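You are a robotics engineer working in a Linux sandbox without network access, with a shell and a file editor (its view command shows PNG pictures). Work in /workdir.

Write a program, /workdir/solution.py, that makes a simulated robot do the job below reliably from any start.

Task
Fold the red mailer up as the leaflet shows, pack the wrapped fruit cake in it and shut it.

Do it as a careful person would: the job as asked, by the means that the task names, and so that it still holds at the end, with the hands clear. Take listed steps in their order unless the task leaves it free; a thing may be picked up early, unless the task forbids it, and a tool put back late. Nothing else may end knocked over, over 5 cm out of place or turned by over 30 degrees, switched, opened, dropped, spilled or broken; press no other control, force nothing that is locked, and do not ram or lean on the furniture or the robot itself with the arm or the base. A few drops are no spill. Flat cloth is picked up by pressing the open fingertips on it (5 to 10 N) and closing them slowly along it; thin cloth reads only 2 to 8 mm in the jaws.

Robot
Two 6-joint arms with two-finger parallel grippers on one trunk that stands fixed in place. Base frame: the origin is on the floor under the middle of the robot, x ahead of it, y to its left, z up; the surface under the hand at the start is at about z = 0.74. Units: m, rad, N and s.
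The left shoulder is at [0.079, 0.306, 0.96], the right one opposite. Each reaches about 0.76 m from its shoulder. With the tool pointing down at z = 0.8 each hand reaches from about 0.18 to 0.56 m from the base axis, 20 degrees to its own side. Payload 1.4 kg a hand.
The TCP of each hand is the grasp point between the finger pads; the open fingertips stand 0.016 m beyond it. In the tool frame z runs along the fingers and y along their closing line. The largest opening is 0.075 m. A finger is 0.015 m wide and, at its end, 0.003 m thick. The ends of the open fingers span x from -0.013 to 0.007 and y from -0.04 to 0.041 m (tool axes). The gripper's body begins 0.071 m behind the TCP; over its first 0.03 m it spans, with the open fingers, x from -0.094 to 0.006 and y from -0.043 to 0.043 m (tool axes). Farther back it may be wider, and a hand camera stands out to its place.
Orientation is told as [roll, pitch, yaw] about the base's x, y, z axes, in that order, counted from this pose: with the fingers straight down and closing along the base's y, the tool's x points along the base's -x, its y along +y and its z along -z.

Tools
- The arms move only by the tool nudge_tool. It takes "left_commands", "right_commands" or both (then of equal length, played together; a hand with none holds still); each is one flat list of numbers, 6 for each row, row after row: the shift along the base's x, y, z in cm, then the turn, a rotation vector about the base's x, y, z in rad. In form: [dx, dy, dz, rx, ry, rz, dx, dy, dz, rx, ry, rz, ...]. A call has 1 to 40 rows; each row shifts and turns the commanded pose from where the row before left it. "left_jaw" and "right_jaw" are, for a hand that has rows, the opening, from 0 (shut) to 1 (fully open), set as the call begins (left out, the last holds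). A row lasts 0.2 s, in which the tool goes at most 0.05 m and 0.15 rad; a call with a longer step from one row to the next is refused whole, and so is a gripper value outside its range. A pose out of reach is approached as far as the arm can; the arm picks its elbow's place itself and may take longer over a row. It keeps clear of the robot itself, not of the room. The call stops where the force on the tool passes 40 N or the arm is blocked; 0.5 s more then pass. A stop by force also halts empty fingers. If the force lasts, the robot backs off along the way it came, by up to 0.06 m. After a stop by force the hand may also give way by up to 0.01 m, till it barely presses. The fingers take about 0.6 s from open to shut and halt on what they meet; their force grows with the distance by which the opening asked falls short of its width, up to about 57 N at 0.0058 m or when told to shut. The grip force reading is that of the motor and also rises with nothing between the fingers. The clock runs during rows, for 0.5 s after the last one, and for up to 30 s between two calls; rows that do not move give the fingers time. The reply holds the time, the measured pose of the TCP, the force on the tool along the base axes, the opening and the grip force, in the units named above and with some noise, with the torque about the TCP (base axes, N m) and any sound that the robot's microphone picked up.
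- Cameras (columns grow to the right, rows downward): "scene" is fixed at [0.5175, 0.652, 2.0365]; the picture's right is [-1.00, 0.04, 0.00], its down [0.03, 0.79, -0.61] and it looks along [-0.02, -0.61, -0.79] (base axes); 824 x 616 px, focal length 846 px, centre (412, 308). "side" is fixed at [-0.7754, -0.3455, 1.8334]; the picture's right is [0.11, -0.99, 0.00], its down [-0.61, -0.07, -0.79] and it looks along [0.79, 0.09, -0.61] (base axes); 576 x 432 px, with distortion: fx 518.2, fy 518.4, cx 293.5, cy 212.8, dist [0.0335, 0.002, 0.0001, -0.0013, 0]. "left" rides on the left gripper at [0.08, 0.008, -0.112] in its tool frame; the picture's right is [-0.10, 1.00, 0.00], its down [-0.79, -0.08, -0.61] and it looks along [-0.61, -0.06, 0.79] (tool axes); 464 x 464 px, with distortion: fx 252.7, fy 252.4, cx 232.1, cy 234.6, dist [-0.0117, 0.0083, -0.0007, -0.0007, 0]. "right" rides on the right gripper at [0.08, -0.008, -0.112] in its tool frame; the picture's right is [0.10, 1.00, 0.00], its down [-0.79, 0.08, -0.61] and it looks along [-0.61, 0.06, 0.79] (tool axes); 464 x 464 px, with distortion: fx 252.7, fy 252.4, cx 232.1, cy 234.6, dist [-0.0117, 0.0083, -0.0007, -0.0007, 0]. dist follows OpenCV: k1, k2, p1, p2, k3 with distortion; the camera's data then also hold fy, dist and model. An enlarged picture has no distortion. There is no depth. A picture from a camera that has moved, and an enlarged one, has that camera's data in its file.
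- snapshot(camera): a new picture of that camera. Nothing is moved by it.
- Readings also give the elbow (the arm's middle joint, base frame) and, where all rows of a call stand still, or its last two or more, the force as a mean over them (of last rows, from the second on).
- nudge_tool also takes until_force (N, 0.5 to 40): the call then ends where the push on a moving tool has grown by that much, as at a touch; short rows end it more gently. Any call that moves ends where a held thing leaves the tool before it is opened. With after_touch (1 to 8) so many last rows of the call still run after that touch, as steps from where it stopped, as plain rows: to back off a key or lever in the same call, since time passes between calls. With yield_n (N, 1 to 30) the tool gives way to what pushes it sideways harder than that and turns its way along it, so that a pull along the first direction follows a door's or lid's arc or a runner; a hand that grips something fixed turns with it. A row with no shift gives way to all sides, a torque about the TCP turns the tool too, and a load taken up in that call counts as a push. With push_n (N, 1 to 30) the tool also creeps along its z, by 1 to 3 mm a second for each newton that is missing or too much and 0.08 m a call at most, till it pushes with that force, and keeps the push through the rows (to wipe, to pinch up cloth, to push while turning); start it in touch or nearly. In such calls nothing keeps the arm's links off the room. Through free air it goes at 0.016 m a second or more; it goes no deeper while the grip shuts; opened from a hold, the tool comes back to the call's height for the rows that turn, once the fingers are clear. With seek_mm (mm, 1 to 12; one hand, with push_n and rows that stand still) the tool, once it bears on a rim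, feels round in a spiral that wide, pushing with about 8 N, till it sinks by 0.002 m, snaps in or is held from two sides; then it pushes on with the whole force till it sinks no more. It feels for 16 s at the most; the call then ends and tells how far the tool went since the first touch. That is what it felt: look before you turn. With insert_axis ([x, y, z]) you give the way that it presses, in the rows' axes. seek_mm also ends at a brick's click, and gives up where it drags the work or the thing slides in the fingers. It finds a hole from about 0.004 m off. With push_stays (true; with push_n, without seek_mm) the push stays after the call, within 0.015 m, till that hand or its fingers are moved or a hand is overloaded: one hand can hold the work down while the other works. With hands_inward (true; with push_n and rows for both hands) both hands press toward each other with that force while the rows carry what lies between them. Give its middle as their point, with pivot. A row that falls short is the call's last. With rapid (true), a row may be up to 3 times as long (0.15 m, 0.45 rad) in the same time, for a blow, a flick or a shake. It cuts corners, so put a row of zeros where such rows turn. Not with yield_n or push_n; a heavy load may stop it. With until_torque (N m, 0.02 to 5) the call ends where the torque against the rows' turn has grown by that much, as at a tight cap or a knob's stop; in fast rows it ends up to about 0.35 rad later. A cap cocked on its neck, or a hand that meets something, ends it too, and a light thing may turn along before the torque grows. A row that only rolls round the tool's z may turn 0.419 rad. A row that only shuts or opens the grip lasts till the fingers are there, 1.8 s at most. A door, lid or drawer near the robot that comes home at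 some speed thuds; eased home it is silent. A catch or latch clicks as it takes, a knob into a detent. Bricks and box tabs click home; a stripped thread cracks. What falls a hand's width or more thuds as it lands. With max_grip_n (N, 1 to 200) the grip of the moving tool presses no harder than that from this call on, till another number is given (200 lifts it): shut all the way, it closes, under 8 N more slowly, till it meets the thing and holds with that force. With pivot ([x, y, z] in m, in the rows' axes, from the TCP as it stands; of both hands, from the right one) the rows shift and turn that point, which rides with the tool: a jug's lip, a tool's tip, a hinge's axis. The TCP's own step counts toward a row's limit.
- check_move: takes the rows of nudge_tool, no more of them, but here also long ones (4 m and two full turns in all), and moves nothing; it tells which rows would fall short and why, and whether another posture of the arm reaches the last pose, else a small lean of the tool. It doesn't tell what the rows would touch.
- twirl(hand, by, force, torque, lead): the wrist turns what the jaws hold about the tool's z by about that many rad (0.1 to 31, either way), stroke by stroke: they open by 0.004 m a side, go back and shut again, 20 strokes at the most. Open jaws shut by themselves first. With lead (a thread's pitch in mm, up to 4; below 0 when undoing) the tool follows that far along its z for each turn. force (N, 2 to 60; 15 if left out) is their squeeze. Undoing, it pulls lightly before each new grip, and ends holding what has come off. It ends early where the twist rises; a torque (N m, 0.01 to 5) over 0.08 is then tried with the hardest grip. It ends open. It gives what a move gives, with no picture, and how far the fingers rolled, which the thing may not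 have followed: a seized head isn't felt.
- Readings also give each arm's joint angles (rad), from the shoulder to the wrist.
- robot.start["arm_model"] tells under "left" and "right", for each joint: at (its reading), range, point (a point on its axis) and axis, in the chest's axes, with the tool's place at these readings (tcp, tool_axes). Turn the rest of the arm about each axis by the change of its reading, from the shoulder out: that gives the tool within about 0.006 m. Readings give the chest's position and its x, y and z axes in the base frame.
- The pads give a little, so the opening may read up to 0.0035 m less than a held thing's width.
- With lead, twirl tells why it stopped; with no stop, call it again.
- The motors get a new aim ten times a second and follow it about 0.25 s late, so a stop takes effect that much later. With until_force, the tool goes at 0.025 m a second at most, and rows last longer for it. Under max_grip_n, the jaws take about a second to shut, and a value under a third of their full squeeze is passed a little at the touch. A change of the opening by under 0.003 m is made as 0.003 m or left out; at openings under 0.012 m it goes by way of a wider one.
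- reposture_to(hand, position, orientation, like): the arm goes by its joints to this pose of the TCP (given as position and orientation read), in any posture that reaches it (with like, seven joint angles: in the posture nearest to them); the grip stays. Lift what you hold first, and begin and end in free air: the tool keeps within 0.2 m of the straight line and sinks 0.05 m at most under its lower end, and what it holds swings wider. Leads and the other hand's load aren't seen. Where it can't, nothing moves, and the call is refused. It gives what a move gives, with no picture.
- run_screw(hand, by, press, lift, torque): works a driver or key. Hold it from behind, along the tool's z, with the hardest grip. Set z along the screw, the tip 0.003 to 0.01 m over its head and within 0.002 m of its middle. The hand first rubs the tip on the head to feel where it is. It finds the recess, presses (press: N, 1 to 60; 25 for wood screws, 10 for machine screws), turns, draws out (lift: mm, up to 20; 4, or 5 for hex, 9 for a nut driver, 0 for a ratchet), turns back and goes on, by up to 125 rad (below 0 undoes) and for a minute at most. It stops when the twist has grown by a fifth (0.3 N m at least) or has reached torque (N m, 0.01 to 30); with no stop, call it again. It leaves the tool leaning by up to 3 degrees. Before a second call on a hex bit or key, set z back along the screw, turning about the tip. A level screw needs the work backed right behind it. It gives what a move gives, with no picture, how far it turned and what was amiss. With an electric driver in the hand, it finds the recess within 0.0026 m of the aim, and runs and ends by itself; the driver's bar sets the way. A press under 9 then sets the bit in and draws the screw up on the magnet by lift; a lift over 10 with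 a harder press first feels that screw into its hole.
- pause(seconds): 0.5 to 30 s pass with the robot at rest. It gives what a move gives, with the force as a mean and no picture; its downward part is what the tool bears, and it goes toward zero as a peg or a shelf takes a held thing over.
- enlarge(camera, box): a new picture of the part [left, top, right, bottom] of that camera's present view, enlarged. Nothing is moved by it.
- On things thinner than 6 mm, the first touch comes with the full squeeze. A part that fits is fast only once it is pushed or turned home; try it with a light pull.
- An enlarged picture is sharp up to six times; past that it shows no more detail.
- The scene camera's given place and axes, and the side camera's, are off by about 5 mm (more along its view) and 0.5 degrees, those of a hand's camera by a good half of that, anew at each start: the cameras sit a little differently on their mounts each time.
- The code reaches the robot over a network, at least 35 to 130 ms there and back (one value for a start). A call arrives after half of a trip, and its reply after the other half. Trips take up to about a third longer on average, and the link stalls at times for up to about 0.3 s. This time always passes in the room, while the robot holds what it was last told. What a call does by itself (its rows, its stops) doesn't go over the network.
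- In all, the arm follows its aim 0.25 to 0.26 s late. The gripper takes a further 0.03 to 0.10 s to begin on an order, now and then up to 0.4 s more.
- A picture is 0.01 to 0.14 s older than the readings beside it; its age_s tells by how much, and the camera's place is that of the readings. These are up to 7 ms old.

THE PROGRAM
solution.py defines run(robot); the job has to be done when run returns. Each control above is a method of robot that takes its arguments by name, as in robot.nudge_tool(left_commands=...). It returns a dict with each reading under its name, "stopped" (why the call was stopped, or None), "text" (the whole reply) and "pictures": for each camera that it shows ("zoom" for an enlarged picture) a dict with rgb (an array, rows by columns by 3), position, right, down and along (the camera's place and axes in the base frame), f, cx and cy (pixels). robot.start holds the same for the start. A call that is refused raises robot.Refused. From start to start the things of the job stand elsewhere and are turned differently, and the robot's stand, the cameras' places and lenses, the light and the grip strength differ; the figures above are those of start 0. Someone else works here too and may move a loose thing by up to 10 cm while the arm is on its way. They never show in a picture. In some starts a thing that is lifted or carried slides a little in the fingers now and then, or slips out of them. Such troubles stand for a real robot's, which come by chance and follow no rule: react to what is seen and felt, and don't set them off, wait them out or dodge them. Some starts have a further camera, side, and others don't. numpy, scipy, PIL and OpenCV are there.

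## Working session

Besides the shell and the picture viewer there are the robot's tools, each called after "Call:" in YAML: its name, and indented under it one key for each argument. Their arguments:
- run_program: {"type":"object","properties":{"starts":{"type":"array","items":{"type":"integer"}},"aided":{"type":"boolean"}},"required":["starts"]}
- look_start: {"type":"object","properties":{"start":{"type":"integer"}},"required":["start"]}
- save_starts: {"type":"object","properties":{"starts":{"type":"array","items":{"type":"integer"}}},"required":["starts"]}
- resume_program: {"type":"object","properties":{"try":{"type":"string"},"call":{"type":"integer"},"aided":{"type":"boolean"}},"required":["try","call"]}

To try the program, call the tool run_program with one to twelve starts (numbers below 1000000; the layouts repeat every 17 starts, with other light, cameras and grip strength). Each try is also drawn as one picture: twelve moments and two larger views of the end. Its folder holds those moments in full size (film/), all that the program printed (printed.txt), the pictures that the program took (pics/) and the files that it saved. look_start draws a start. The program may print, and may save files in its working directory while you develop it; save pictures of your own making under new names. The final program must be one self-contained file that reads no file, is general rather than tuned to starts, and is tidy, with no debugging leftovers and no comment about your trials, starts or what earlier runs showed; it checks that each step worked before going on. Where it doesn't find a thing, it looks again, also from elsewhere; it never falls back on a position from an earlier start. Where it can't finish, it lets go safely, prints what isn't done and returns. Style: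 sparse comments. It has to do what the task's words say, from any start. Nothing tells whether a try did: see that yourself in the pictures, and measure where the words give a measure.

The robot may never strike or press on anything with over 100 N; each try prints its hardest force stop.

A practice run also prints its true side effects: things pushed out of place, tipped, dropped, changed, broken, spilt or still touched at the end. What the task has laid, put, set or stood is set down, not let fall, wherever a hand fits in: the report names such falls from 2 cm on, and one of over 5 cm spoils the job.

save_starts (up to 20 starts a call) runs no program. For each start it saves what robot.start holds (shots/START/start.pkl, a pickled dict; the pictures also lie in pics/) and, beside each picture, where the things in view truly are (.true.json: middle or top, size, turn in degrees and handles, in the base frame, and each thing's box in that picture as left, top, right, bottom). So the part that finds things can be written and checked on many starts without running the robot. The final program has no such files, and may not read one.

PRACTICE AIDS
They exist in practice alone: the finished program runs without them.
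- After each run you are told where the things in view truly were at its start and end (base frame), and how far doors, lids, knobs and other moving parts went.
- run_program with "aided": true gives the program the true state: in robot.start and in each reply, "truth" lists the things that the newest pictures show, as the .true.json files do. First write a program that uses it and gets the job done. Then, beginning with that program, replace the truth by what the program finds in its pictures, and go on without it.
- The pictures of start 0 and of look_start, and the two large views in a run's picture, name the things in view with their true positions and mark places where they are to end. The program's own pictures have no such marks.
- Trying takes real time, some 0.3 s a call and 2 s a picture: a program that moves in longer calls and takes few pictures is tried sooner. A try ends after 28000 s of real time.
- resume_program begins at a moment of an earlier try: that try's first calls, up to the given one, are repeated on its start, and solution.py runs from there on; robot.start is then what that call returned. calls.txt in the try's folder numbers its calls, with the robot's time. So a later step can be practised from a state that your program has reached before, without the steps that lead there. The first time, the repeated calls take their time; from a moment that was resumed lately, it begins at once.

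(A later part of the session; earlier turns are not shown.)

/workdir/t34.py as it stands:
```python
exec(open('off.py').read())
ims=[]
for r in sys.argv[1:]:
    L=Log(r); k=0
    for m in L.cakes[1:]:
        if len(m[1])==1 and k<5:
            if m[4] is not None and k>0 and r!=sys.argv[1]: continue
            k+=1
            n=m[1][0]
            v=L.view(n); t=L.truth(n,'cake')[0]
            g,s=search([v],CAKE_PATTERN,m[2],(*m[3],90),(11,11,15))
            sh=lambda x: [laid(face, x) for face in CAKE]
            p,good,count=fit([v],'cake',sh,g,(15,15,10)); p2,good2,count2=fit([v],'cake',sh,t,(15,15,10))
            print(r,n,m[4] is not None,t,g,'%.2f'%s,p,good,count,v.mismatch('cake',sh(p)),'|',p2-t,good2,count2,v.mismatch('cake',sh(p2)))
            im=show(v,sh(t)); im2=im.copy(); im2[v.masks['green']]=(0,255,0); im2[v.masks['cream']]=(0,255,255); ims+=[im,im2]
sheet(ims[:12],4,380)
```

Call:
run_program:
  starts: [1,3,6,8,9,10]
  aided: true

```text
start 1: the program ran to its end; ended at 1217 s after 685 calls; force stops 0; side effects: none; picture: runs/079_start1/film.png
truly, at the start (base frame, m): red mailer middle [0.358, -0.214, 0.741], turned -143.0 degrees; wrapped fruit cake middle [0.609, -0.036, 0.759], turned 161.0 degrees; red mailer inside top [0.361, -0.217, 0.743], turned -143.0 degrees; red mailer right outer wall middle [0.247, -0.299, 0.741], turned to 0.0 degrees (shut 90.0, open 0.0); red mailer right wall top middle [0.219, -0.32, 0.742], turned to 0.0 degrees (shut 90.0, open 0.0); red mailer right back ear middle [0.309, -0.367, 0.742], turned to 0.0 degrees (shut 90.0, open 0.0); red mailer right front ear middle [0.197, -0.221, 0.741], turned to 0.0 degrees (shut 90.0, open 0.0); red mailer right inner wall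 middle [0.192, -0.341, 0.742], turned to 0.0 degrees (shut 90.0, open 0.0); red mailer back wall middle [0.415, -0.288, 0.742], turned to 0.0 degrees (shut 90.0, open 0.0); red mailer front wall middle [0.302, -0.14, 0.741], turned to 0.0 degrees (shut 90.0, open 0.0); red mailer right lid wing middle [0.375, -0.435, 0.742], turned to 0.0 degrees (shut 90.0, open 0.0); red mailer lid middle [0.47, -0.361, 0.742], turned to -0.0 degrees (shut 90.0, open 0.0); red mailer left outer wall middle [0.47, -0.129, 0.741], turned to 0.0 degrees (shut 90.0, open 0.0); red mailer left back ear middle [0.519, -0.207, 0.742], turned to 0.0 degrees (shut 90.0, open 0.0); red mailer left front ear middle [0.408, -0.061, 0.741], turned to 0.0 degrees (shut 90.0, open 0.0); red mailer left wall top middle [0.497, -0.108, 0.742], turned to 0.0 degrees (shut 90.0, open 0.0)
truly, at the end (base frame, m): red mailer middle [0.387, -0.074, 0.741], turned -87.0 degrees; wrapped fruit cake middle [0.639, 0.149, 0.759], turned 166.0 degrees; red mailer inside top [0.391, -0.074, 0.743], turned -87.0 degrees; red mailer left lid wing middle [0.439, 0.049, 0.865], turned to 0.9 degrees (shut 90.0, open 0.0); red mailer right lid wing middle [0.453, -0.191, 0.865], turned to -0.5 degrees (shut 90.0, open 0.0); red mailer tuck flap middle [0.443, -0.071, 0.952], turned to 1.2 degrees (shut 90.0, open 0.0); red mailer right wall top middle [0.393, -0.179, 0.804], turned to 92.2 degrees (shut 90.0, open 0.0); red mailer left wall top middle [0.381, 0.031, 0.804], turned to 92.6 degrees (shut 90.0, open 0.0); red mailer lid middle [0.446, -0.071, 0.864], turned to 0.7 degrees (shut 90.0, open 0.0); red mailer right outer wall middle [0.393, -0.183, 0.773], turned to 89.6 degrees (shut 90.0, open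 0.0); red mailer left outer wall middle [0.381, 0.034, 0.773], turned to 89.6 degrees (shut 90.0, open 0.0); red mailer right inner wall middle [0.393, -0.175, 0.773], turned to 87.2 degrees (shut 90.0, open 0.0); red mailer left back ear middle [0.414, 0.033, 0.771], turned to 89.6 degrees (shut 90.0, open 0.0); red mailer right back ear middle [0.426, -0.177, 0.771], turned to 89.6 degrees (shut 90.0, open 0.0); red mailer left inner wall middle [0.381, 0.027, 0.773], turned to 86.7 degrees (shut 90.0, open 0.0); red mailer right front ear middle [0.359, -0.181, 0.772], turned to 89.5 degrees (shut 90.0, open 0.0)
truly, parts that move: red mailer right outer wall turns from 90 (shut) to 0 (open) degrees: 0 at the start, -0.2 to 90.4 on the way, 89.6 at the end; red mailer right wall top turns from 90 (shut) to 0 (open) degrees: 0 at the start, -0.5 to 99 on the way, 92.2 at the end; red mailer right back ear turns from 90 (shut) to 0 (open) degrees: 0 at the start, -29.5 to 147.6 on the way, 89.6 at the end; red mailer right front ear turns from 90 (shut) to 0 (open) degrees: 0 at the start, -13.5 to 155.4 on the way, 89.5 at the end; red mailer right inner wall turns from 90 (shut) to 0 (open) degrees: 0 at the start, 0 to 110.3 on the way, 87.2 at the end; red mailer back wall turns from 90 (shut) to 0 (open) degrees: 0 at the start, -0.1 to 148.5 on the way, 90.8 at the end; red mailer front wall turns from 90 (shut) to 0 (open) degrees: 0 at the start, 0 to 141.3 on the way, 90 at the end; red mailer right lid wing turns from 90 (shut) to 0 (open) degrees: 0 at the start, -0.5 to 0 on the way, -0.5 at the end
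Trying again: the cake was not where it had been #469
Trying again: the cake was not where it had been #493
Trying again: the cake was not where it had been #523
Trying again: the cake was not where it had been #553
Trying again: the cake was not where it had been #583
Trying again: the cake was not where it had been #627
Trying again: the cake was not where it had been #671
GAVE UP the cake could not be packed #685

start 3: the program ran to its end; ended at 1572 s after 957 calls; force stops 0; side effects: none; picture: runs/079_start3/film.png
truly, at the start (base frame, m): red mailer middle [0.341, -0.158, 0.741], turned -166.0 degrees; wrapped fruit cake middle [0.635, 0.112, 0.759], turned 115.0 degrees; red mailer inside top [0.342, -0.162, 0.743], turned -166.0 degrees; red mailer back wall middle [0.364, -0.248, 0.741], turned to -0.0 degrees (shut 90.0, open 0.0); red mailer lid middle [0.386, -0.337, 0.741], turned to -0.0 degrees (shut 90.0, open 0.0); red mailer right back ear middle [0.235, -0.279, 0.741], turned to 0.0 degrees (shut 90.0, open 0.0); red mailer left back ear middle [0.492, -0.214, 0.741], turned to 0.0 degrees (shut 90.0, open 0.0); red mailer right outer wall middle [0.205, -0.192, 0.741], turned to 0.0 degrees (shut 90.0, open 0.0); red mailer right lid wing middle [0.27, -0.367, 0.741], turned to 0.0 degrees (shut 90.0, open 0.0); red mailer left outer wall middle [0.476, -0.123, 0.741], turned to 0.0 degrees (shut 90.0, open 0.0); red mailer front wall middle [0.318, -0.068, 0.741], turned to 0.0 degrees (shut 90.0, open 0.0); red mailer left lid wing middle [0.503, -0.308, 0.741], turned to 0.0 degrees (shut 90.0, open 0.0); red mailer right wall top middle [0.171, -0.201, 0.741], turned to 0.0 degrees (shut 90.0, open 0.0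); red mailer left wall top middle [0.51, -0.115, 0.741], turned to 0.0 degrees (shut 90.0, open 0.0); red mailer tuck flap middle [0.408, -0.422, 0.741], turned to -0.0 degrees (shut 90.0, open 0.0); red mailer right front ear middle [0.19, -0.102, 0.741], turned to -0.0 degrees (shut 90.0, open 0.0)
truly, at the end (base frame, m): red mailer middle [0.403, -0.071, 0.741], turned -89.0 degrees; wrapped fruit cake middle [0.651, -0.358, 0.759], turned 174.0 degrees; red mailer inside top [0.407, -0.071, 0.743], turned -89.0 degrees; red mailer right lid wing middle [0.466, -0.19, 0.865], turned to -0.5 degrees (shut 90.0, open 0.0); red mailer left lid wing middle [0.46, 0.05, 0.865], turned to 0.8 degrees (shut 90.0, open 0.0); red mailer tuck flap middle [0.461, -0.07, 0.952], turned to 1.1 degrees (shut 90.0, open 0.0); red mailer right wall top middle [0.406, -0.177, 0.804], turned to 92.3 degrees (shut 90.0, open 0.0); red mailer left wall top middle [0.401, 0.034, 0.805], turned to 88.7 degrees (shut 90.0, open 0.0); red mailer lid middle [0.463, -0.07, 0.864], turned to 0.3 degrees (shut 90.0, open 0.0); red mailer right outer wall middle [0.406, -0.18, 0.773], turned to 89.6 degrees (shut 90.0, open 0.0); red mailer left outer wall middle [0.401, 0.037, 0.773], turned to 89.6 degrees (shut 90.0, open 0.0); red mailer right back ear middle [0.439, -0.176, 0.771], turned to 89.6 degrees (shut 90.0, open 0.0); red mailer right inner wall middle [0.406, -0.173, 0.773], turned to 87.1 degrees (shut 90.0, open 0.0); red mailer left inner wall middle [0.401, 0.03, 0.774], turned to 90.6 degrees (shut 90.0, open 0.0); red mailer left back ear middle [0.434, 0.034, 0.771], turned to 89.6 degrees (shut 90.0, open 0.0); red mailer right front ear middle [0.372, -0.177, 0.772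], turned to 89.5 degrees (shut 90.0, open 0.0)
truly, parts that move: red mailer back wall turns from 90 (shut) to 0 (open) degrees: -0 at the start, -0.1 to 147.3 on the way, 90.7 at the end; red mailer lid turns from 90 (shut) to 0 (open) degrees: -0 at the start, -0.6 to 7.7 on the way, 0.3 at the end; red mailer right back ear turns from 90 (shut) to 0 (open) degrees: 0 at the start, -26.9 to 148.7 on the way, 89.6 at the end; red mailer left back ear turns from 90 (shut) to 0 (open) degrees: 0 at the start, -26.9 to 145.6 on the way, 89.6 at the end; red mailer right outer wall turns from 90 (shut) to 0 (open) degrees: 0 at the start, -0.2 to 90.4 on the way, 89.6 at the end; red mailer right lid wing turns from 90 (shut) to 0 (open) degrees: 0 at the start, -0.5 to 0.3 on the way, -0.5 at the end; red mailer left outer wall turns from 90 (shut) to 0 (open) degrees: 0 at the start, -0.2 to 90.4 on the way, 89.6 at the end; red mailer front wall turns from 90 (shut) to 0 (open) degrees: 0 at the start, 0 to 141.4 on the way, 90 at the end
Trying again: stopped in row 4 (left hand): the held thing left the tool; the commanded pose is now the measured one #39
Trying again: the cake was not where it had been #118
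Trying again: the cake was not where it had been #472
Trying again: the cake was not where it had been #540
Trying again: the cake was not where it had been #564
Trying again: the cake was not where it had been #588
Trying again: the cake was not where it had been #612
Trying again: the cake was not where it had been #636
Trying again: the cake was not where it had been #660
Trying again: the cake was not where it had been #684
Trying again: the cake was not where it had been #754
Trying again: the cake was not where it had been #785
Trying again: the cake was not where it had been #816
Trying again: the cake was not where it had been #847
Trying again: the cake was not where it had been #878
Trying again: the cake was not where it had been #909
Trying again: the cake was not where it had been #942
GAVE UP the cake could not be packed #957

start 6: the program ran to its end; ended at 1156 s after 625 calls; force stops 0; side effects: none; picture: runs/079_start6/film.png
truly, at the start (base frame, m): red mailer middle [0.331, -0.074, 0.741], turned -118.0 degrees; wrapped fruit cake middle [0.676, 0.014, 0.759], turned -59.0 degrees; red mailer inside top [0.335, -0.076, 0.743], turned -118.0 degrees; red mailer right back ear middle [0.349, -0.234, 0.741], turned to 0.0 degrees (shut 90.0, open 0.0); red mailer right outer wall middle [0.265, -0.197, 0.741], turned to 0.0 degrees (shut 90.0, open 0.0); red mailer back wall middle [0.413, -0.118, 0.741], turned to -0.0 degrees (shut 90.0, open 0.0); red mailer right wall top middle [0.248, -0.227, 0.741], turned to 0.0 degrees (shut 90.0, open 0.0); red mailer right lid wing middle [0.437, -0.268, 0.741], turned to 0.0 degrees (shut 90.0, open 0.0); red mailer right inner wall middle [0.232, -0.258, 0.741],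 turned to 0.0 degrees (shut 90.0, open 0.0); red mailer lid middle [0.494, -0.162, 0.741], turned to -0.0 degrees (shut 90.0, open 0.0); red mailer front wall middle [0.25, -0.03, 0.741], turned to 0.0 degrees (shut 90.0, open 0.0); red mailer tuck flap middle [0.571, -0.204, 0.741], turned to -0.0 degrees (shut 90.0, open 0.0); red mailer left back ear middle [0.475, -0.001, 0.741], turned to 0.0 degrees (shut 90.0, open 0.0); red mailer left lid wing middle [0.552, -0.056, 0.741], turned to 0.0 degrees (shut 90.0, open 0.0); red mailer left outer wall middle [0.398, 0.049, 0.741], turned to 0.0 degrees (shut 90.0, open 0.0); red mailer left front ear middle [0.314, 0.086, 0.741], turned to -0.0 degrees (shut 90.0, open 0.0)
truly, at the end (base frame, m): red mailer middle [0.401, 0.0, 0.741], turned -86.0 degrees; wrapped fruit cake middle [0.402, 0.008, 0.762], turned -86.0 degrees; red mailer inside top [0.405, 0.001, 0.743], turned -86.0 degrees; red mailer right wall top middle [0.409, -0.105, 0.804], turned to 93.3 degrees (shut 90.0, open 0.0); red mailer left wall top middle [0.393, 0.105, 0.805], turned to 89.8 degrees (shut 90.0, open 0.0); red mailer right lid wing middle [0.408, -0.096, 0.779], turned to 91.5 degrees (shut 90.0, open 0.0); red mailer right outer wall middle [0.409, -0.108, 0.773], turned to 89.6 degrees (shut 90.0, open 0.0); red mailer left lid wing middle [0.394, 0.097, 0.779], turned to 89.0 degrees (shut 90.0, open 0.0); red mailer left outer wall middle [0.393, 0.108, 0.773], turned to 89.6 degrees (shut 90.0, open 0.0); red mailer right inner wall middle [0.408, -0.101, 0.773], turned to 86.0 degrees (shut 90.0, open 0.0); red mailer left inner wall middle [0.393, 0.101, 0.774], turned to 89.6 degrees (shut 90.0, open 0.0); red mailer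 left back ear middle [0.426, 0.108, 0.771], turned to 89.6 degrees (shut 90.0, open 0.0); red mailer left front ear middle [0.359, 0.103, 0.772], turned to 89.5 degrees (shut 90.0, open 0.0); red mailer lid middle [0.401, 0.0, 0.803], turned to 90.5 degrees (shut 90.0, open 0.0); red mailer back wall middle [0.462, 0.005, 0.773], turned to 91.0 degrees (shut 90.0, open 0.0); red mailer tuck flap middle [0.342, -0.004, 0.773], turned to 89.1 degrees (shut 90.0, open 0.0)
truly, parts that move: red mailer right back ear turns from 90 (shut) to 0 (open) degrees: 0 at the start, -31.8 to 150.5 on the way, 89.6 at the end; red mailer right outer wall turns from 90 (shut) to 0 (open) degrees: 0 at the start, -0.3 to 90.4 on the way, 89.6 at the end; red mailer back wall turns from 90 (shut) to 0 (open) degrees: -0 at the start, -0 to 149 on the way, 91 at the end; red mailer right wall top turns from 90 (shut) to 0 (open) degrees: 0 at the start, -0.6 to 99.1 on the way, 93.3 at the end; red mailer right lid wing turns from 90 (shut) to 0 (open) degrees: 0 at the start, -0.5 to 154.4 on the way, 91.5 at the end; red mailer right inner wall turns from 90 (shut) to 0 (open) degrees: 0 at the start, 0 to 112.1 on the way, 86 at the end; red mailer lid turns from 90 (shut) to 0 (open) degrees: -0 at the start, -28.3 to 90.5 on the way, 90.5 at the end; red mailer front wall turns from 90 (shut) to 0 (open) degrees: 0 at the start, 0 to 143 on the way, 89.3 at the end
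DONE #625

start 8: the program ran to its end; ended at 1136 s after 614 calls; force stops 0; side effects: none; picture: runs/079_start8/film.png
truly, at the start (base frame, m): red mailer middle [0.315, -0.165, 0.741], turned -131.0 degrees; wrapped fruit cake middle [0.61, 0.103, 0.759], turned -93.0 degrees; red mailer inside top [0.318, -0.168, 0.743], turned -131.0 degrees; red mailer front wall middle [0.245, -0.104, 0.741], turned to 0.0 degrees (shut 90.0, open 0.0); red mailer right outer wall middle [0.224, -0.271, 0.741], turned to 0.0 degrees (shut 90.0, open 0.0); red mailer back wall middle [0.386, -0.226, 0.741], turned to -0.0 degrees (shut 90.0, open 0.0); red mailer right front ear middle [0.159, -0.205, 0.741], turned to -0.0 degrees (shut 90.0, open 0.0); red mailer right wall top middle [0.201, -0.297, 0.741], turned to 0.0 degrees (shut 90.0, open 0.0); red mailer right back ear middle [0.298, -0.325, 0.741], turned to 0.0 degrees (shut 90.0, open 0.0); red mailer right inner wall middle [0.179, -0.323, 0.741], turned to 0.0 degrees (shut 90.0, open 0.0); red mailer left outer wall middle [0.407, -0.059, 0.741], turned to 0.0 degrees (shut 90.0, open 0.0); red mailer left front ear middle [0.332, -0.005, 0.741], turned to -0.0 degrees (shut 90.0, open 0.0); red mailer left back ear middle [0.471, -0.125, 0.741], turned to 0.0 degrees (shut 90.0, open 0.0); red mailer lid middle [0.455, -0.285, 0.741], turned to -0.0 degrees (shut 90.0, open 0.0); red mailer left wall top middle [0.43, -0.033, 0.741], turned to 0.0 degrees (shut 90.0, open 0.0); red mailer right lid wing middle [0.377, -0.377, 0.741], turned to 0.0 degrees (shut 90.0, open 0.0)
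truly, at the end (base frame, m): red mailer middle [0.405, 0.005, 0.741], turned -88.0 degrees; wrapped fruit cake middle [0.406, 0.011, 0.762], turned -88.0 degrees; red mailer inside top [0.409, 0.005, 0.743], turned -88.0 degrees; red mailer left wall top middle [0.401, 0.11, 0.805], turned to 85.4 degrees (shut 90.0, open 0.0); red mailer right wall top middle [0.408, -0.1, 0.804], turned to 94.0 degrees (shut 90.0, open 0.0); red mailer left lid wing middle [0.401, 0.103, 0.779], turned to 89.1 degrees (shut 90.0, open 0.0); red mailer left outer wall middle [0.401, 0.114, 0.773], turned to 89.6 degrees (shut 90.0, open 0.0); red mailer right lid wing middle [0.408, -0.092, 0.779], turned to 89.0 degrees (shut 90.0, open 0.0); red mailer right outer wall middle [0.408, -0.103, 0.773], turned to 89.6 degrees (shut 90.0, open 0.0); red mailer left inner wall middle [0.401, 0.107, 0.774], turned to 93.9 degrees (shut 90.0, open 0.0); red mailer left back ear middle [0.434, 0.112, 0.771], turned to 89.6 degrees (shut 90.0, open 0.0); red mailer right back ear middle [0.442, -0.099, 0.771], turned to 89.6 degrees (shut 90.0, open 0.0); red mailer right inner wall middle [0.408, -0.096, 0.773], turned to 85.4 degrees (shut 90.0, open 0.0); red mailer left front ear middle [0.366, 0.109, 0.772], turned to 89.5 degrees (shut 90.0, open 0.0); red mailer lid middle [0.405, 0.005, 0.802], turned to 91.1 degrees (shut 90.0, open 0.0); red mailer back wall middle [0.465, 0.007, 0.773], turned to 91.0 degrees (shut 90.0, open 0.0)
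truly, parts that move: red mailer front wall turns from 90 (shut) to 0 (open) degrees: 0 at the start, 0 to 139.2 on the way, 89.4 at the end; red mailer right outer wall turns from 90 (shut) to 0 (open) degrees: 0 at the start, -0.3 to 90.4 on the way, 89.6 at the end; red mailer back wall turns from 90 (shut) to 0 (open) degrees: -0 at the start, -0.1 to 148.4 on the way, 91 at the end; red mailer right front ear turns from 90 (shut) to 0 (open) degrees: -0 at the start, -9.1 to 158.4 on the way, 89.6 at the end; red mailer right wall top turns from 90 (shut) to 0 (open) degrees: 0 at the start, -0.6 to 99 on the way, 94 at the end; red mailer right back ear turns from 90 (shut) to 0 (open) degrees: 0 at the start, -29.2 to 154.2 on the way, 89.6 at the end; red mailer right inner wall turns from 90 (shut) to 0 (open) degrees: 0 at the start, 0 to 102.6 on the way, 85.4 at the end; red mailer left outer wall turns from 90 (shut) to 0 (open) degrees: 0 at the start, -0.3 to 90.4 on the way, 89.6 at the end
DONE #614

start 9: the program ran to its end; ended at 1185 s after 623 calls; force stops 0; side effects: none; picture: runs/079_start9/film.png
truly, at the start (base frame, m): red mailer middle [0.348, -0.25, 0.741], turned -104.0 degrees; wrapped fruit cake middle [0.607, 0.118, 0.759], turned -55.0 degrees; red mailer inside top [0.352, -0.251, 0.743], turned -104.0 degrees; red mailer front wall middle [0.258, -0.228, 0.741], turned to 0.0 degrees (shut 90.0, open 0.0); red mailer right front ear middle [0.228, -0.357, 0.741], turned to -0.0 degrees (shut 90.0, open 0.0); red mailer right outer wall middle [0.315, -0.386, 0.741], turned to 0.0 degrees (shut 90.0, open 0.0); red mailer right wall top middle [0.307, -0.42, 0.741], turned to 0.0 degrees (shut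 90.0, open 0.0); red mailer back wall middle [0.439, -0.272, 0.741], turned to -0.0 degrees (shut 90.0, open 0.0); red mailer left front ear middle [0.29, -0.1, 0.741], turned to -0.0 degrees (shut 90.0, open 0.0); red mailer right back ear middle [0.406, -0.4, 0.741], turned to 0.0 degrees (shut 90.0, open 0.0); red mailer right inner wall middle [0.299, -0.453, 0.741], turned to 0.0 degrees (shut 90.0, open 0.0); red mailer left outer wall middle [0.381, -0.114, 0.741], turned to 0.0 degrees (shut 90.0, open 0.0); red mailer left wall top middle [0.389, -0.08, 0.741], turned to 0.0 degrees (shut 90.0, open 0.0); red mailer left back ear middle [0.468, -0.143, 0.741], turned to 0.0 degrees (shut 90.0, open 0.0); red mailer lid middle [0.528, -0.293, 0.741], turned to -0.0 degrees (shut 90.0, open 0.0); red mailer left inner wall middle [0.397, -0.047, 0.741], turned to 0.0 degrees (shut 90.0, open 0.0)
truly, at the end (base frame, m): red mailer middle [0.416, -0.052, 0.741], turned -85.0 degrees; wrapped fruit cake middle [0.418, -0.048, 0.762], turned -85.0 degrees; red mailer inside top [0.42, -0.052, 0.743], turned -85.0 degrees; red mailer left wall top middle [0.407, 0.053, 0.804], turned to 92.8 degrees (shut 90.0, open 0.0); red mailer right wall top middle [0.425, -0.157, 0.804], turned to 91.7 degrees (shut 90.0, open 0.0); red mailer left lid wing middle [0.408, 0.045, 0.779], turned to 89.4 degrees (shut 90.0, open 0.0); red mailer left outer wall middle [0.407, 0.056, 0.773], turned to 89.6 degrees (shut 90.0, open 0.0); red mailer right lid wing middle [0.425, -0.149, 0.779], turned to 89.0 degrees (shut 90.0, open 0.0); red mailer right outer wall middle [0.425, -0.16, 0.773], turned to 89.6 degrees (shut 90.0, open 0.0); red mailer left back ear middle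 [0.44, 0.055, 0.771], turned to 89.6 degrees (shut 90.0, open 0.0); red mailer left inner wall middle [0.407, 0.049, 0.773], turned to 86.5 degrees (shut 90.0, open 0.0); red mailer right back ear middle [0.458, -0.154, 0.771], turned to 89.6 degrees (shut 90.0, open 0.0); red mailer right inner wall middle [0.425, -0.153, 0.773], turned to 87.7 degrees (shut 90.0, open 0.0); red mailer left front ear middle [0.373, 0.049, 0.772], turned to 89.5 degrees (shut 90.0, open 0.0); red mailer right front ear middle [0.391, -0.16, 0.772], turned to 89.5 degrees (shut 90.0, open 0.0); red mailer lid middle [0.417, -0.052, 0.803], turned to 91.0 degrees (shut 90.0, open 0.0)
truly, parts that move: red mailer front wall turns from 90 (shut) to 0 (open) degrees: 0 at the start, 0 to 141.8 on the way, 89.6 at the end; red mailer right front ear turns from 90 (shut) to 0 (open) degrees: -0 at the start, -14.5 to 154.5 on the way, 89.5 at the end; red mailer right outer wall turns from 90 (shut) to 0 (open) degrees: 0 at the start, -0.2 to 90.4 on the way, 89.6 at the end; red mailer right wall top turns from 90 (shut) to 0 (open) degrees: 0 at the start, -0.5 to 98.8 on the way, 91.7 at the end; red mailer back wall turns from 90 (shut) to 0 (open) degrees: -0 at the start, -0.1 to 148.6 on the way, 90.8 at the end; red mailer left front ear turns from 90 (shut) to 0 (open) degrees: -0 at the start, -14.5 to 150.3 on the way, 89.5 at the end; red mailer right back ear turns from 90 (shut) to 0 (open) degrees: 0 at the start, -30 to 152.2 on the way, 89.6 at the end; red mailer right inner wall turns from 90 (shut) to 0 (open) degrees: 0 at the start, 0 to 110.4 on the way, 87.7 at the end
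DONE #623

start 10: the program ran to its end; ended at 1155 s after 614 calls; force stops 1, the hardest at 40 N; side effects: none; picture: runs/079_start10/film.png
truly, at the start (base frame, m): red mailer middle [0.37, -0.122, 0.741], turned -106.0 degrees; wrapped fruit cake middle [0.666, 0.137, 0.759], turned 6.0 degrees; red mailer inside top [0.374, -0.123, 0.743], turned -106.0 degrees; red mailer front wall middle [0.281, -0.097, 0.741], turned to 0.0 degrees (shut 90.0, open 0.0); red mailer right front ear middle [0.246, -0.225, 0.741], turned to -0.0 degrees (shut 90.0, open 0.0); red mailer right outer wall middle [0.332, -0.257, 0.741], turned to 0.0 degrees (shut 90.0, open 0.0); red mailer right wall top middle [0.323, -0.291, 0.741], turned to 0.0 degrees (shut 90.0, open 0.0); red mailer back wall middle [0.46, -0.148, 0.741], turned to -0.0 degrees (shut 90.0, open 0.0); red mailer right inner wall middle [0.313, -0.324, 0.741], turned to 0.0 degrees (shut 90.0, open 0.0); red mailer right back ear middle [0.423, -0.275, 0.741], turned to 0.0 degrees (shut 90.0, open 0.0); red mailer left front ear middle [0.318, 0.03, 0.741], turned to -0.0 degrees (shut 90.0, open 0.0); red mailer left outer wall middle [0.408, 0.012, 0.741], turned to 0.0 degrees (shut 90.0, open 0.0); red mailer left wall top middle [0.418, 0.046, 0.741], turned to 0.0 degrees (shut 90.0, open 0.0); red mailer left back ear middle [0.494, -0.02, 0.741], turned to 0.0 degrees (shut 90.0, open 0.0); red mailer lid middle [0.548, -0.172, 0.741], turned to -0.0 degrees (shut 90.0, open 0.0); red mailer right lid wing middle [0.516, -0.289, 0.741], turned to 0.0 degrees (shut 90.0, open 0.0)
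truly, at the end (base frame, m): red mailer middle [0.413, -0.053, 0.741], turned -86.0 degrees; wrapped fruit cake middle [0.413, -0.044, 0.762], turned -87.0 degrees; red mailer inside top [0.417, -0.052, 0.743], turned -86.0 degrees; red mailer right wall top middle [0.42, -0.158, 0.804], turned to 92.8 degrees (shut 90.0, open 0.0); red mailer left wall top middle [0.405, 0.052, 0.804], turned to 90.7 degrees (shut 90.0, open 0.0); red mailer right outer wall middle [0.42, -0.161, 0.773], turned to 89.6 degrees (shut 90.0, open 0.0); red mailer right lid wing middle [0.42, -0.148, 0.779], turned to 93.1 degrees (shut 90.0, open 0.0); red mailer left outer wall middle [0.405, 0.056, 0.773], turned to 89.6 degrees (shut 90.0, open 0.0); red mailer left lid wing middle [0.406, 0.045, 0.779], turned to 89.0 degrees (shut 90.0, open 0.0); red mailer right back ear middle [0.453, -0.155, 0.771], turned to 89.6 degrees (shut 90.0, open 0.0); red mailer right inner wall middle [0.42, -0.154, 0.773], turned to 86.5 degrees (shut 90.0, open 0.0); red mailer left back ear middle [0.439, 0.055, 0.771], turned to 89.6 degrees (shut 90.0, open 0.0); red mailer left inner wall middle [0.406, 0.048, 0.773], turned to 88.7 degrees (shut 90.0, open 0.0); red mailer right front ear middle [0.386, -0.16, 0.772], turned to 89.5 degrees (shut 90.0, open 0.0); red mailer left front ear middle [0.371, 0.05, 0.772], turned to 89.5 degrees (shut 90.0, open 0.0); red mailer lid middle [0.413, -0.053, 0.802], turned to 91.2 degrees (shut 90.0, open 0.0)
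truly, parts that move: red mailer front wall turns from 90 (shut) to 0 (open) degrees: 0 at the start, 0 to 141.6 on the way, 89.4 at the end; red mailer right front ear turns from 90 (shut) to 0 (open) degrees: -0 at the start, -14 to 153.3 on the way, 89.5 at the end; red mailer right outer wall turns from 90 (shut) to 0 (open) degrees: 0 at the start, -0.1 to 90.4 on the way, 89.6 at the end; red mailer right wall top turns from 90 (shut) to 0 (open) degrees: 0 at the start, -0.6 to 99.2 on the way, 92.8 at the end; red mailer back wall turns from 90 (shut) to 0 (open) degrees: -0 at the start, -0 to 148.7 on the way, 91 at the end; red mailer right inner wall turns from 90 (shut) to 0 (open) degrees: 0 at the start, 0 to 109.8 on the way, 86.5 at the end; red mailer right back ear turns from 90 (shut) to 0 (open) degrees: 0 at the start, -30.5 to 152.6 on the way, 89.6 at the end; red mailer left front ear turns from 90 (shut) to 0 (open) degrees: -0 at the start, -14 to 150 on the way, 89.5 at the end
Trying again: stopped in row 8 (right hand): the force on the tool passed its limit at 40 N (the readings are from after the stop); the commanded pose #129
DONE #614
```

```bash
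cd /workdir; for s in 1 3; do echo == $s; grep -A8 -E "^> (park|pack)_cake" runs/079_start$s/log.txt | grep -v "^--" | cut -c1-170 | head -64; done; python3 t34.py 079_start1 079_start3
```

```text
== 1
> park_cake #30 t50
   cake [630 -44 -20][-0.4 0.4 -0.5]
   shifted l[-37 185 29] e[-4 -1 -3] F[1 0 -5] w55.0 box[-177 -252 -34]/0 cake[-33 184 -174]/2
   left cake l[-63 182 110] e[1 -1 0] F[1 1 -1] w75.0 cake[-33 184 -175]/0
look #53 bad 0.000 [377 -218 -54] err [0.2 0.4 0.1]
   cake None
> slide #53 t91
   touch l[489 -135 4] e[-1 0 1] F[-1 1 0] w0.0
   press l[488 -134 1] e[-2 1 -4] F[-3 3 13] w0.0
> pack_cake #459 t874
   cake None
   cake [663 141 -17][2.3 -1.5 -1.9]
Trying again: the cake was not where it had been
look #483 bad 0.002 [407 -78 2] err [0.6 -0.2 -0.2] Lr=79(93) Li=98(87) Rr=82(92) Ri=98(87)
   cake [662 139 -14][0.9 -3.9 0.2]
   cake None
> pack_cake #483 t908
   cake None
   cake [664 142 -18][3.1 -0.5 -3.7]
Trying again: the cake was not where it had been
look #507 bad 0.002 [407 -78 2] err [-0.0 0.2 -0.3] Lr=79(93) Li=98(87) Rr=82(92) Ri=98(87)
   cake [662 139 -14][0.9 -3.6 0.8]
   cake None
> pack_cake #507 t941
   cake None
   cake None
   cake [663 141 -13][2.5 -1.8 1.2]
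Trying again: the cake was not where it had been
look #537 bad 0.002 [407 -77 2] err [0.7 0.4 -0.1] Lr=79(93) Li=98(87) Rr=82(92) Ri=98(87)
   cake [661 139 -14][0.4 -3.3 0.7]
   cake None
> pack_cake #537 t987
   cake None
   cake None
   cake [665 141 -13][3.8 -2.2 1.3]
Trying again: the cake was not where it had been
look #567 bad 0.002 [407 -78 2] err [0.7 0.1 -0.2] Lr=78(93) Li=98(87) Rr=82(92) Ri=98(87)
   cake [662 138 -14][0.8 -4.2 0.7]
   cake None
> pack_cake #567 t1032
   cake None
   cake None
   cake [659 142 -14][-1.5 -0.6 0.8]
Trying again: the cake was not where it had been
look #597 bad 0.002 [408 -78 2] err [1.2 0.2 -0.2] Lr=78(93) Li=98(87) Rr=82(92) Ri=98(87)
   cake [662 139 -14][0.7 -3.9 0.6]
   cake None
> pack_cake #597 t1077
   cake None
   cake None
   cake None
   cake [661 137 -14][-0.1 -5.9 0.1]
Trying again: the cake was not where it had been
look #641 bad 0.002 [407 -78 2] err [0.6 0.1 -0.3] Lr=78(93) Li=98(87) Rr=82(92) Ri=98(87)
   cake [661 139 -14][0.4 -3.9 0.6]
   cake None
> pack_cake #641 t1147
   cake None
   cake None
   cake None
   cake [661 137 -14][-0.4 -5.7 0.5]
Trying again: the cake was not where it had been
look #685 bad 0.002 [407 -77 2] err [0.6 0.5 -0.3] Lr=78(93) Li=98(87) Rr=82(92) Ri=98(87)
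   cake [662 140 -14][1.2 -3.0 0.9]
== 3
> park_cake #30 t49
   cake [673 57 -63][1.4 -1.7 -0.4]
   cake [675 56 -63][3.4 -2.5 -0.6]
   TROUBLE shifted stopped in row 4 (left hand): the held thing left the tool; the commanded pose is now the measured one l[-37 3 37] e[0 0 0] F[1 -1 0] w56.2 box[28 -374
Trying again: stopped in row 4 (left hand): the held thing left the tool; the commanded pose is now the measured one
look #56 bad 0.002 [357 -142 -73] err [1.0 -1.6 -0.1]
   cake [670 63 -59][-1.4 -8.5 1.0]
> park_cake #56 t87
   cake [673 68 -60][1.2 -3.6 -0.1]
   cake [674 70 -61][2.3 -2.0 -0.5]
   shifted l[99 -139 38] e[0 5 6] F[-4 0 -2] w57.0 box[29 -390 -14]/0 cake[111 -127 -145]/2
   left cake l[77 -166 108] e[1 0 -2] F[4 1 -1] w74.7 cake[117 -127 -146]/2
look #81 bad 0.007 [349 -148 -75] err [0.9 -1.7 -0.8]
   cake [624 -98 -27][3.6 -4.1 -1.0]
> park_cake #81 t128
   cake [632 -94 -26][11.9 -0.5 0.6]
   cake [632 -93 -25][12.0 1.4 1.3]
   shifted r[149 -193 33] e[-1 -1 1] F[-4 -1 -2] w55.5 cake[138 -193 -159]/2
   left cake r[123 -204 108] e[1 0 -2] F[3 1 0] w75.1 cake[135 -194 -158]/0
look #106 bad 0.002 [349 -148 -75] err [0.7 -1.8 -0.8]
   cake [671 -325 -3][-2.6 0.3 -0.0]
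> park_cake #106 t172
   cake [678 -328 -2][4.7 -2.7 0.7]
   cake None
   cake [672 -328 -4][-1.4 -2.1 -1.0]
Trying again: the cake was not where it had been
look #133 bad 0.002 [349 -148 -75] err [0.8 -1.8 -0.7]
   cake [671 -326 -2][-2.4 -0.5 0.8]
> slide #133 t209
   touch l[549 -96 6] e[-1 -2 3] F[-2 3 3] w0.0
> park_cake #456 t828
   cake None
   cake None
   cake [677 -325 -3][3.2 2.6 0.5]
Trying again: the cake was not where it had been
look #487 bad 0.000 [410 -51 4] err [0.5 0.2 1.0] Rfe=97(90) Ro=27(33) Ri=6(0)
   cake None
> roll_side 1 #487 t875
   upright r[-58 -66 26] e[3 -4 1] F[-3 0 15] w2.2 box[4 0 0]/0 fr=89
> park_cake #530 t948
   cake None
   cake [674 -323 -3][-0.0 5.1 0.6]
Trying again: the cake was not where it had been
look #554 bad 0.001 [415 -51 4] err [0.9 0.7 1.0] Lr=81(89) Li=98(90) Rfe=97(90) Ro=26(32) Rr=6(1) Ri=7(0)
   cake [675 -322 0][0.8 5.9 3.8]
> park_cake #554 t982
   cake None
   cake [672 -324 1][-2.2 4.0 4.4]
Trying again: the cake was not where it had been
look #578 bad 0.000 [415 -50 4] err [1.0 1.1 1.0] Lr=81(89) Li=98(90) Rfe=97(90) Ro=27(32) Ri=6(0)
   cake [672 -320 7][-1.4 7.6 10.8]
> park_cake #578 t1015
   cake None
   cake [676 -322 -4][2.5 5.7 0.1]
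Trying again: the cake was not where it had been
look #602 bad 0.000 [415 -50 4] err [0.7 1.4 0.9] Lr=81(89) Li=98(90) Rfe=97(90) Ro=26(32) Rr=6(1) Ri=6(0)
   cake [672 -323 -3][-2.0 4.7 0.9]
> park_cake #602 t1048
   cake None
   cake [672 -324 0][-2.2 3.4 3.4]
Trying again: the cake was not where it had been
look #626 bad 0.000 [415 -51 4] err [0.7 0.6 1.1] Lr=81(89) Li=98(90) Rfe=97(90) Rbe=93(88) Ro=26(32) Rr=6(1) Ri=7(0)
   cake [675 -322 0][0.9 6.3 3.8]
> park_cake #626 t1082
079_start1 14 True [630.3 -44.3 160.1] [620.5 -45.5 -19.4] 0.75 [629.9 -43.9 -20.4] 79 85 (np.int64(0), np.int64(73804)) | [-0.4  0.4 -0.5] 79 85 (np.int64(0), np.int64(73778))
079_start1 127 False [660.9 142.7 165.4] [660.6 139.   -5.2] 0.75 [668.5 136.2 -14.9] 48 261 (np.int64(7148), np.int64(72027)) | [ 7.6 -6.5 -0.4] 48 260 (np.int64(7138), np.int64(72032))
079_start1 136 False [660.9 142.7 165.4] [674.2 141.2 -31.5] 0.75 [667.3 139.7 -14.8] 48 130 (np.int64(5489), np.int64(65250)) | [ 6.3 -3.  -0.1] 48 130 (np.int64(5507), np.int64(65314))
079_start1 145 False [660.9 142.7 165.4] [675.1 142.2  -3.3] 0.75 [667.  137.7 -14.9] 49 135 (np.int64(6429), np.int64(62610)) | [ 6.  -5.  -0.3] 49 135 (np.int64(6397), np.int64(62748))
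079_start1 158 False [660.9 142.7 165.4] [663.5 140.9 -13.3] 1.00 [666.9 139.3 -14.8] 41 123 (np.int64(6540), np.int64(64862)) | [ 6.  -3.4 -0.2] 41 121 (np.int64(6532), np.int64(64809))
079_start3 14 True [672.   58.8 117.9] [680.2  57.9 -64.2] 1.00 [673.3  57.1 -62.6] 70 119 (np.int64(0), np.int64(18932)) | [ 1.3 -1.7 -0.5] 73 121 (np.int64(0), np.int64(18955))
079_start3 39 False [ 673.1 -325.6  176.9] [ 688.8 -339.3   -2.5] 0.75 [ 678.1 -329.4   -2.7] 39 75 (np.int64(6653), np.int64(67667)) | [ 5.  -3.8  0.5] 40 75 (np.int64(6653), np.int64(67650))
079_start3 142 False [ 673.8 -327.8  176.4] [ 671.7 -327.7   -4.2] 1.00 [ 669.6 -327.6   -3.6] 23 51 (np.int64(6528), np.int64(59392)) | [-4.   0.2  0.1] 23 50 (np.int64(6530), np.int64(59394))
079_start3 161 False [ 673.8 -327.8  176.4] [ 688.  -347.2   -3.1] 0.75 [ 680.  -329.9   -3.6] 26 54 (np.int64(6501), np.int64(63689)) | [-1.3 -1.4 -0.3] 18 48 (np.int64(6246), np.int64(65368))
079_start3 170 False [ 673.8 -327.8  176.4] [ 673.8 -333.8   -3. ] 1.00 [ 667.9 -328.9   -4.1] 17 45 (np.int64(6130), np.int64(62904)) | [-5.8 -0.9 -0.5] 17 46 (np.int64(6228), np.int64(62917))
```

View /workdir/v/m.png

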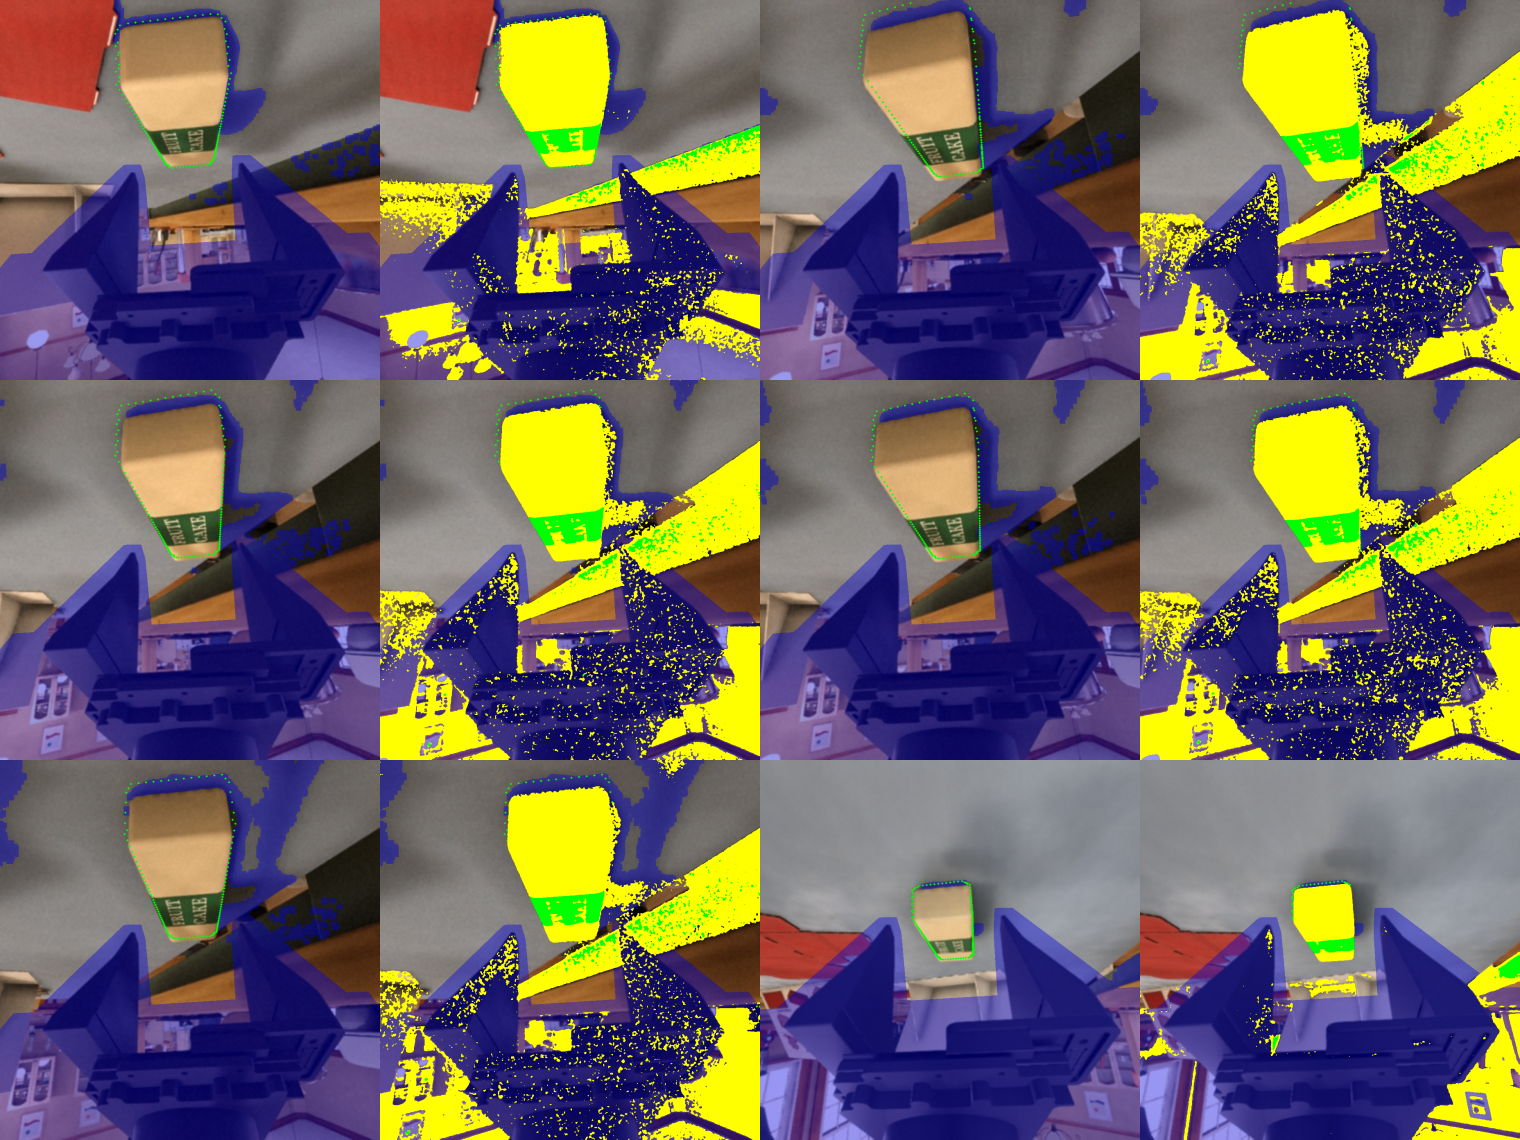

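```bash
cd /workdir && python3 t34.py 079_start3 >/dev/null
```

```text
(no output)
```

View /workdir/v/m.png

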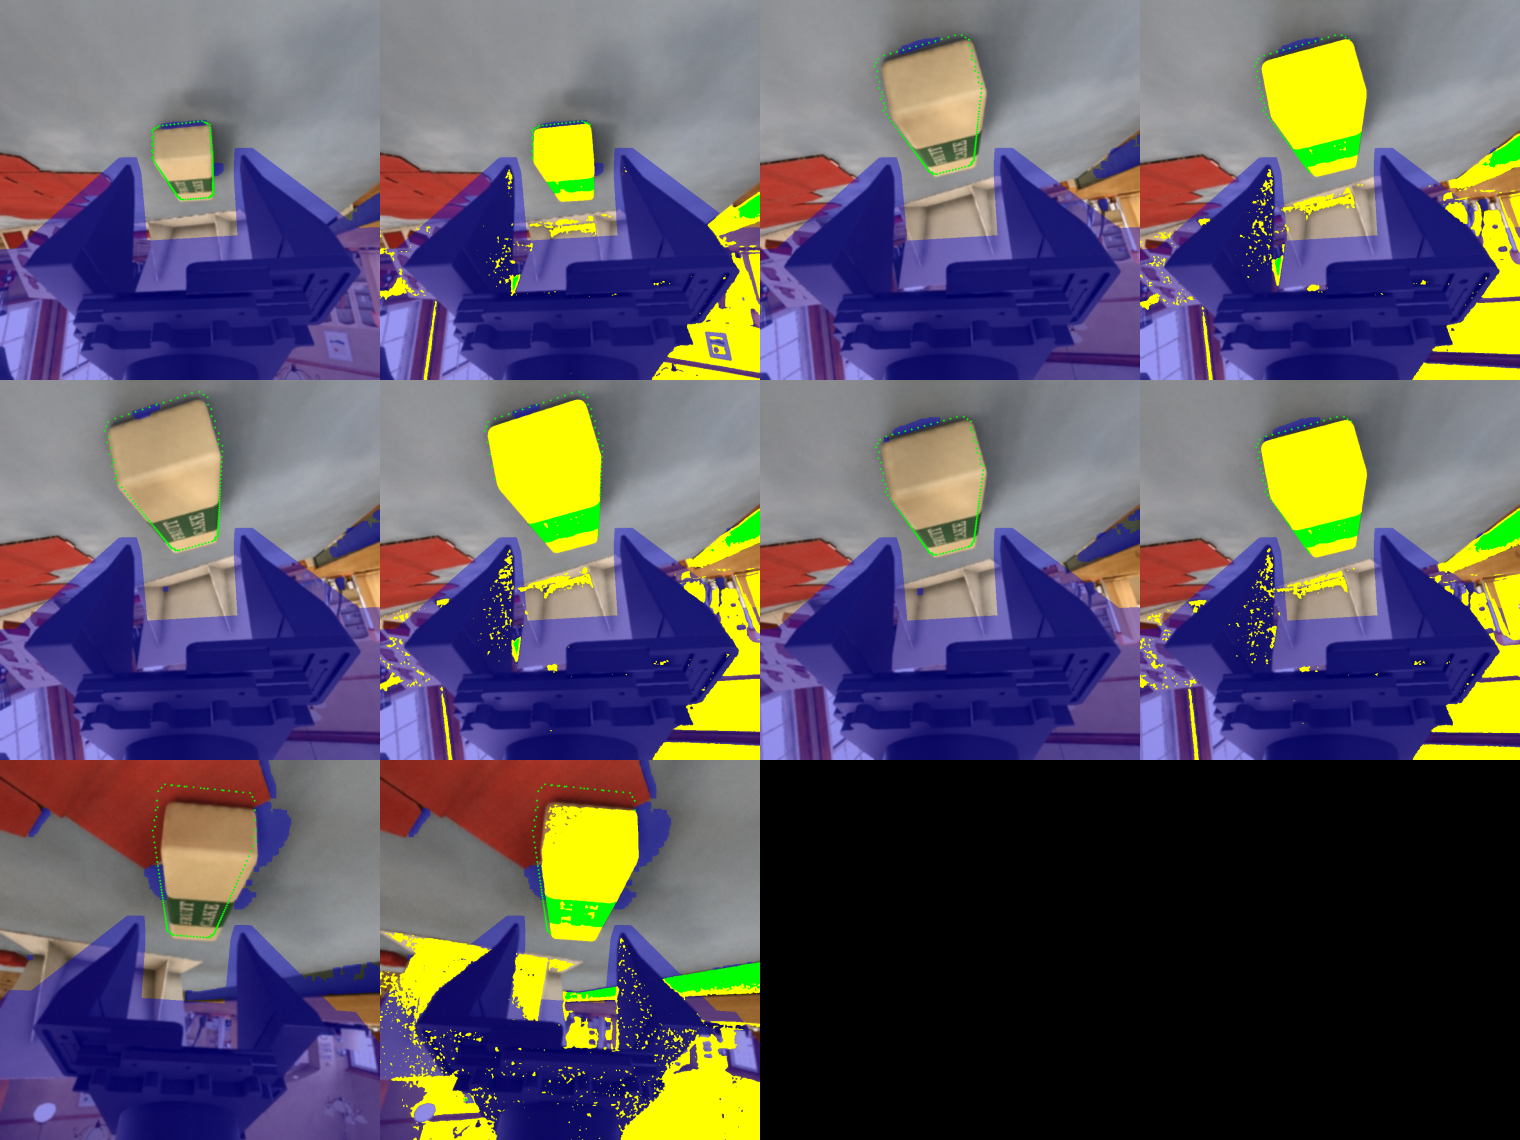

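```bash
cd /workdir && sed -i 's/if m\[4\] is not None and k>0 and r!=sys.argv\[1\]: continue/if m[4] is not None: continue/' t34.py && python3 t34.py 079_start3 >/dev/null
```

```text
(no output)
```

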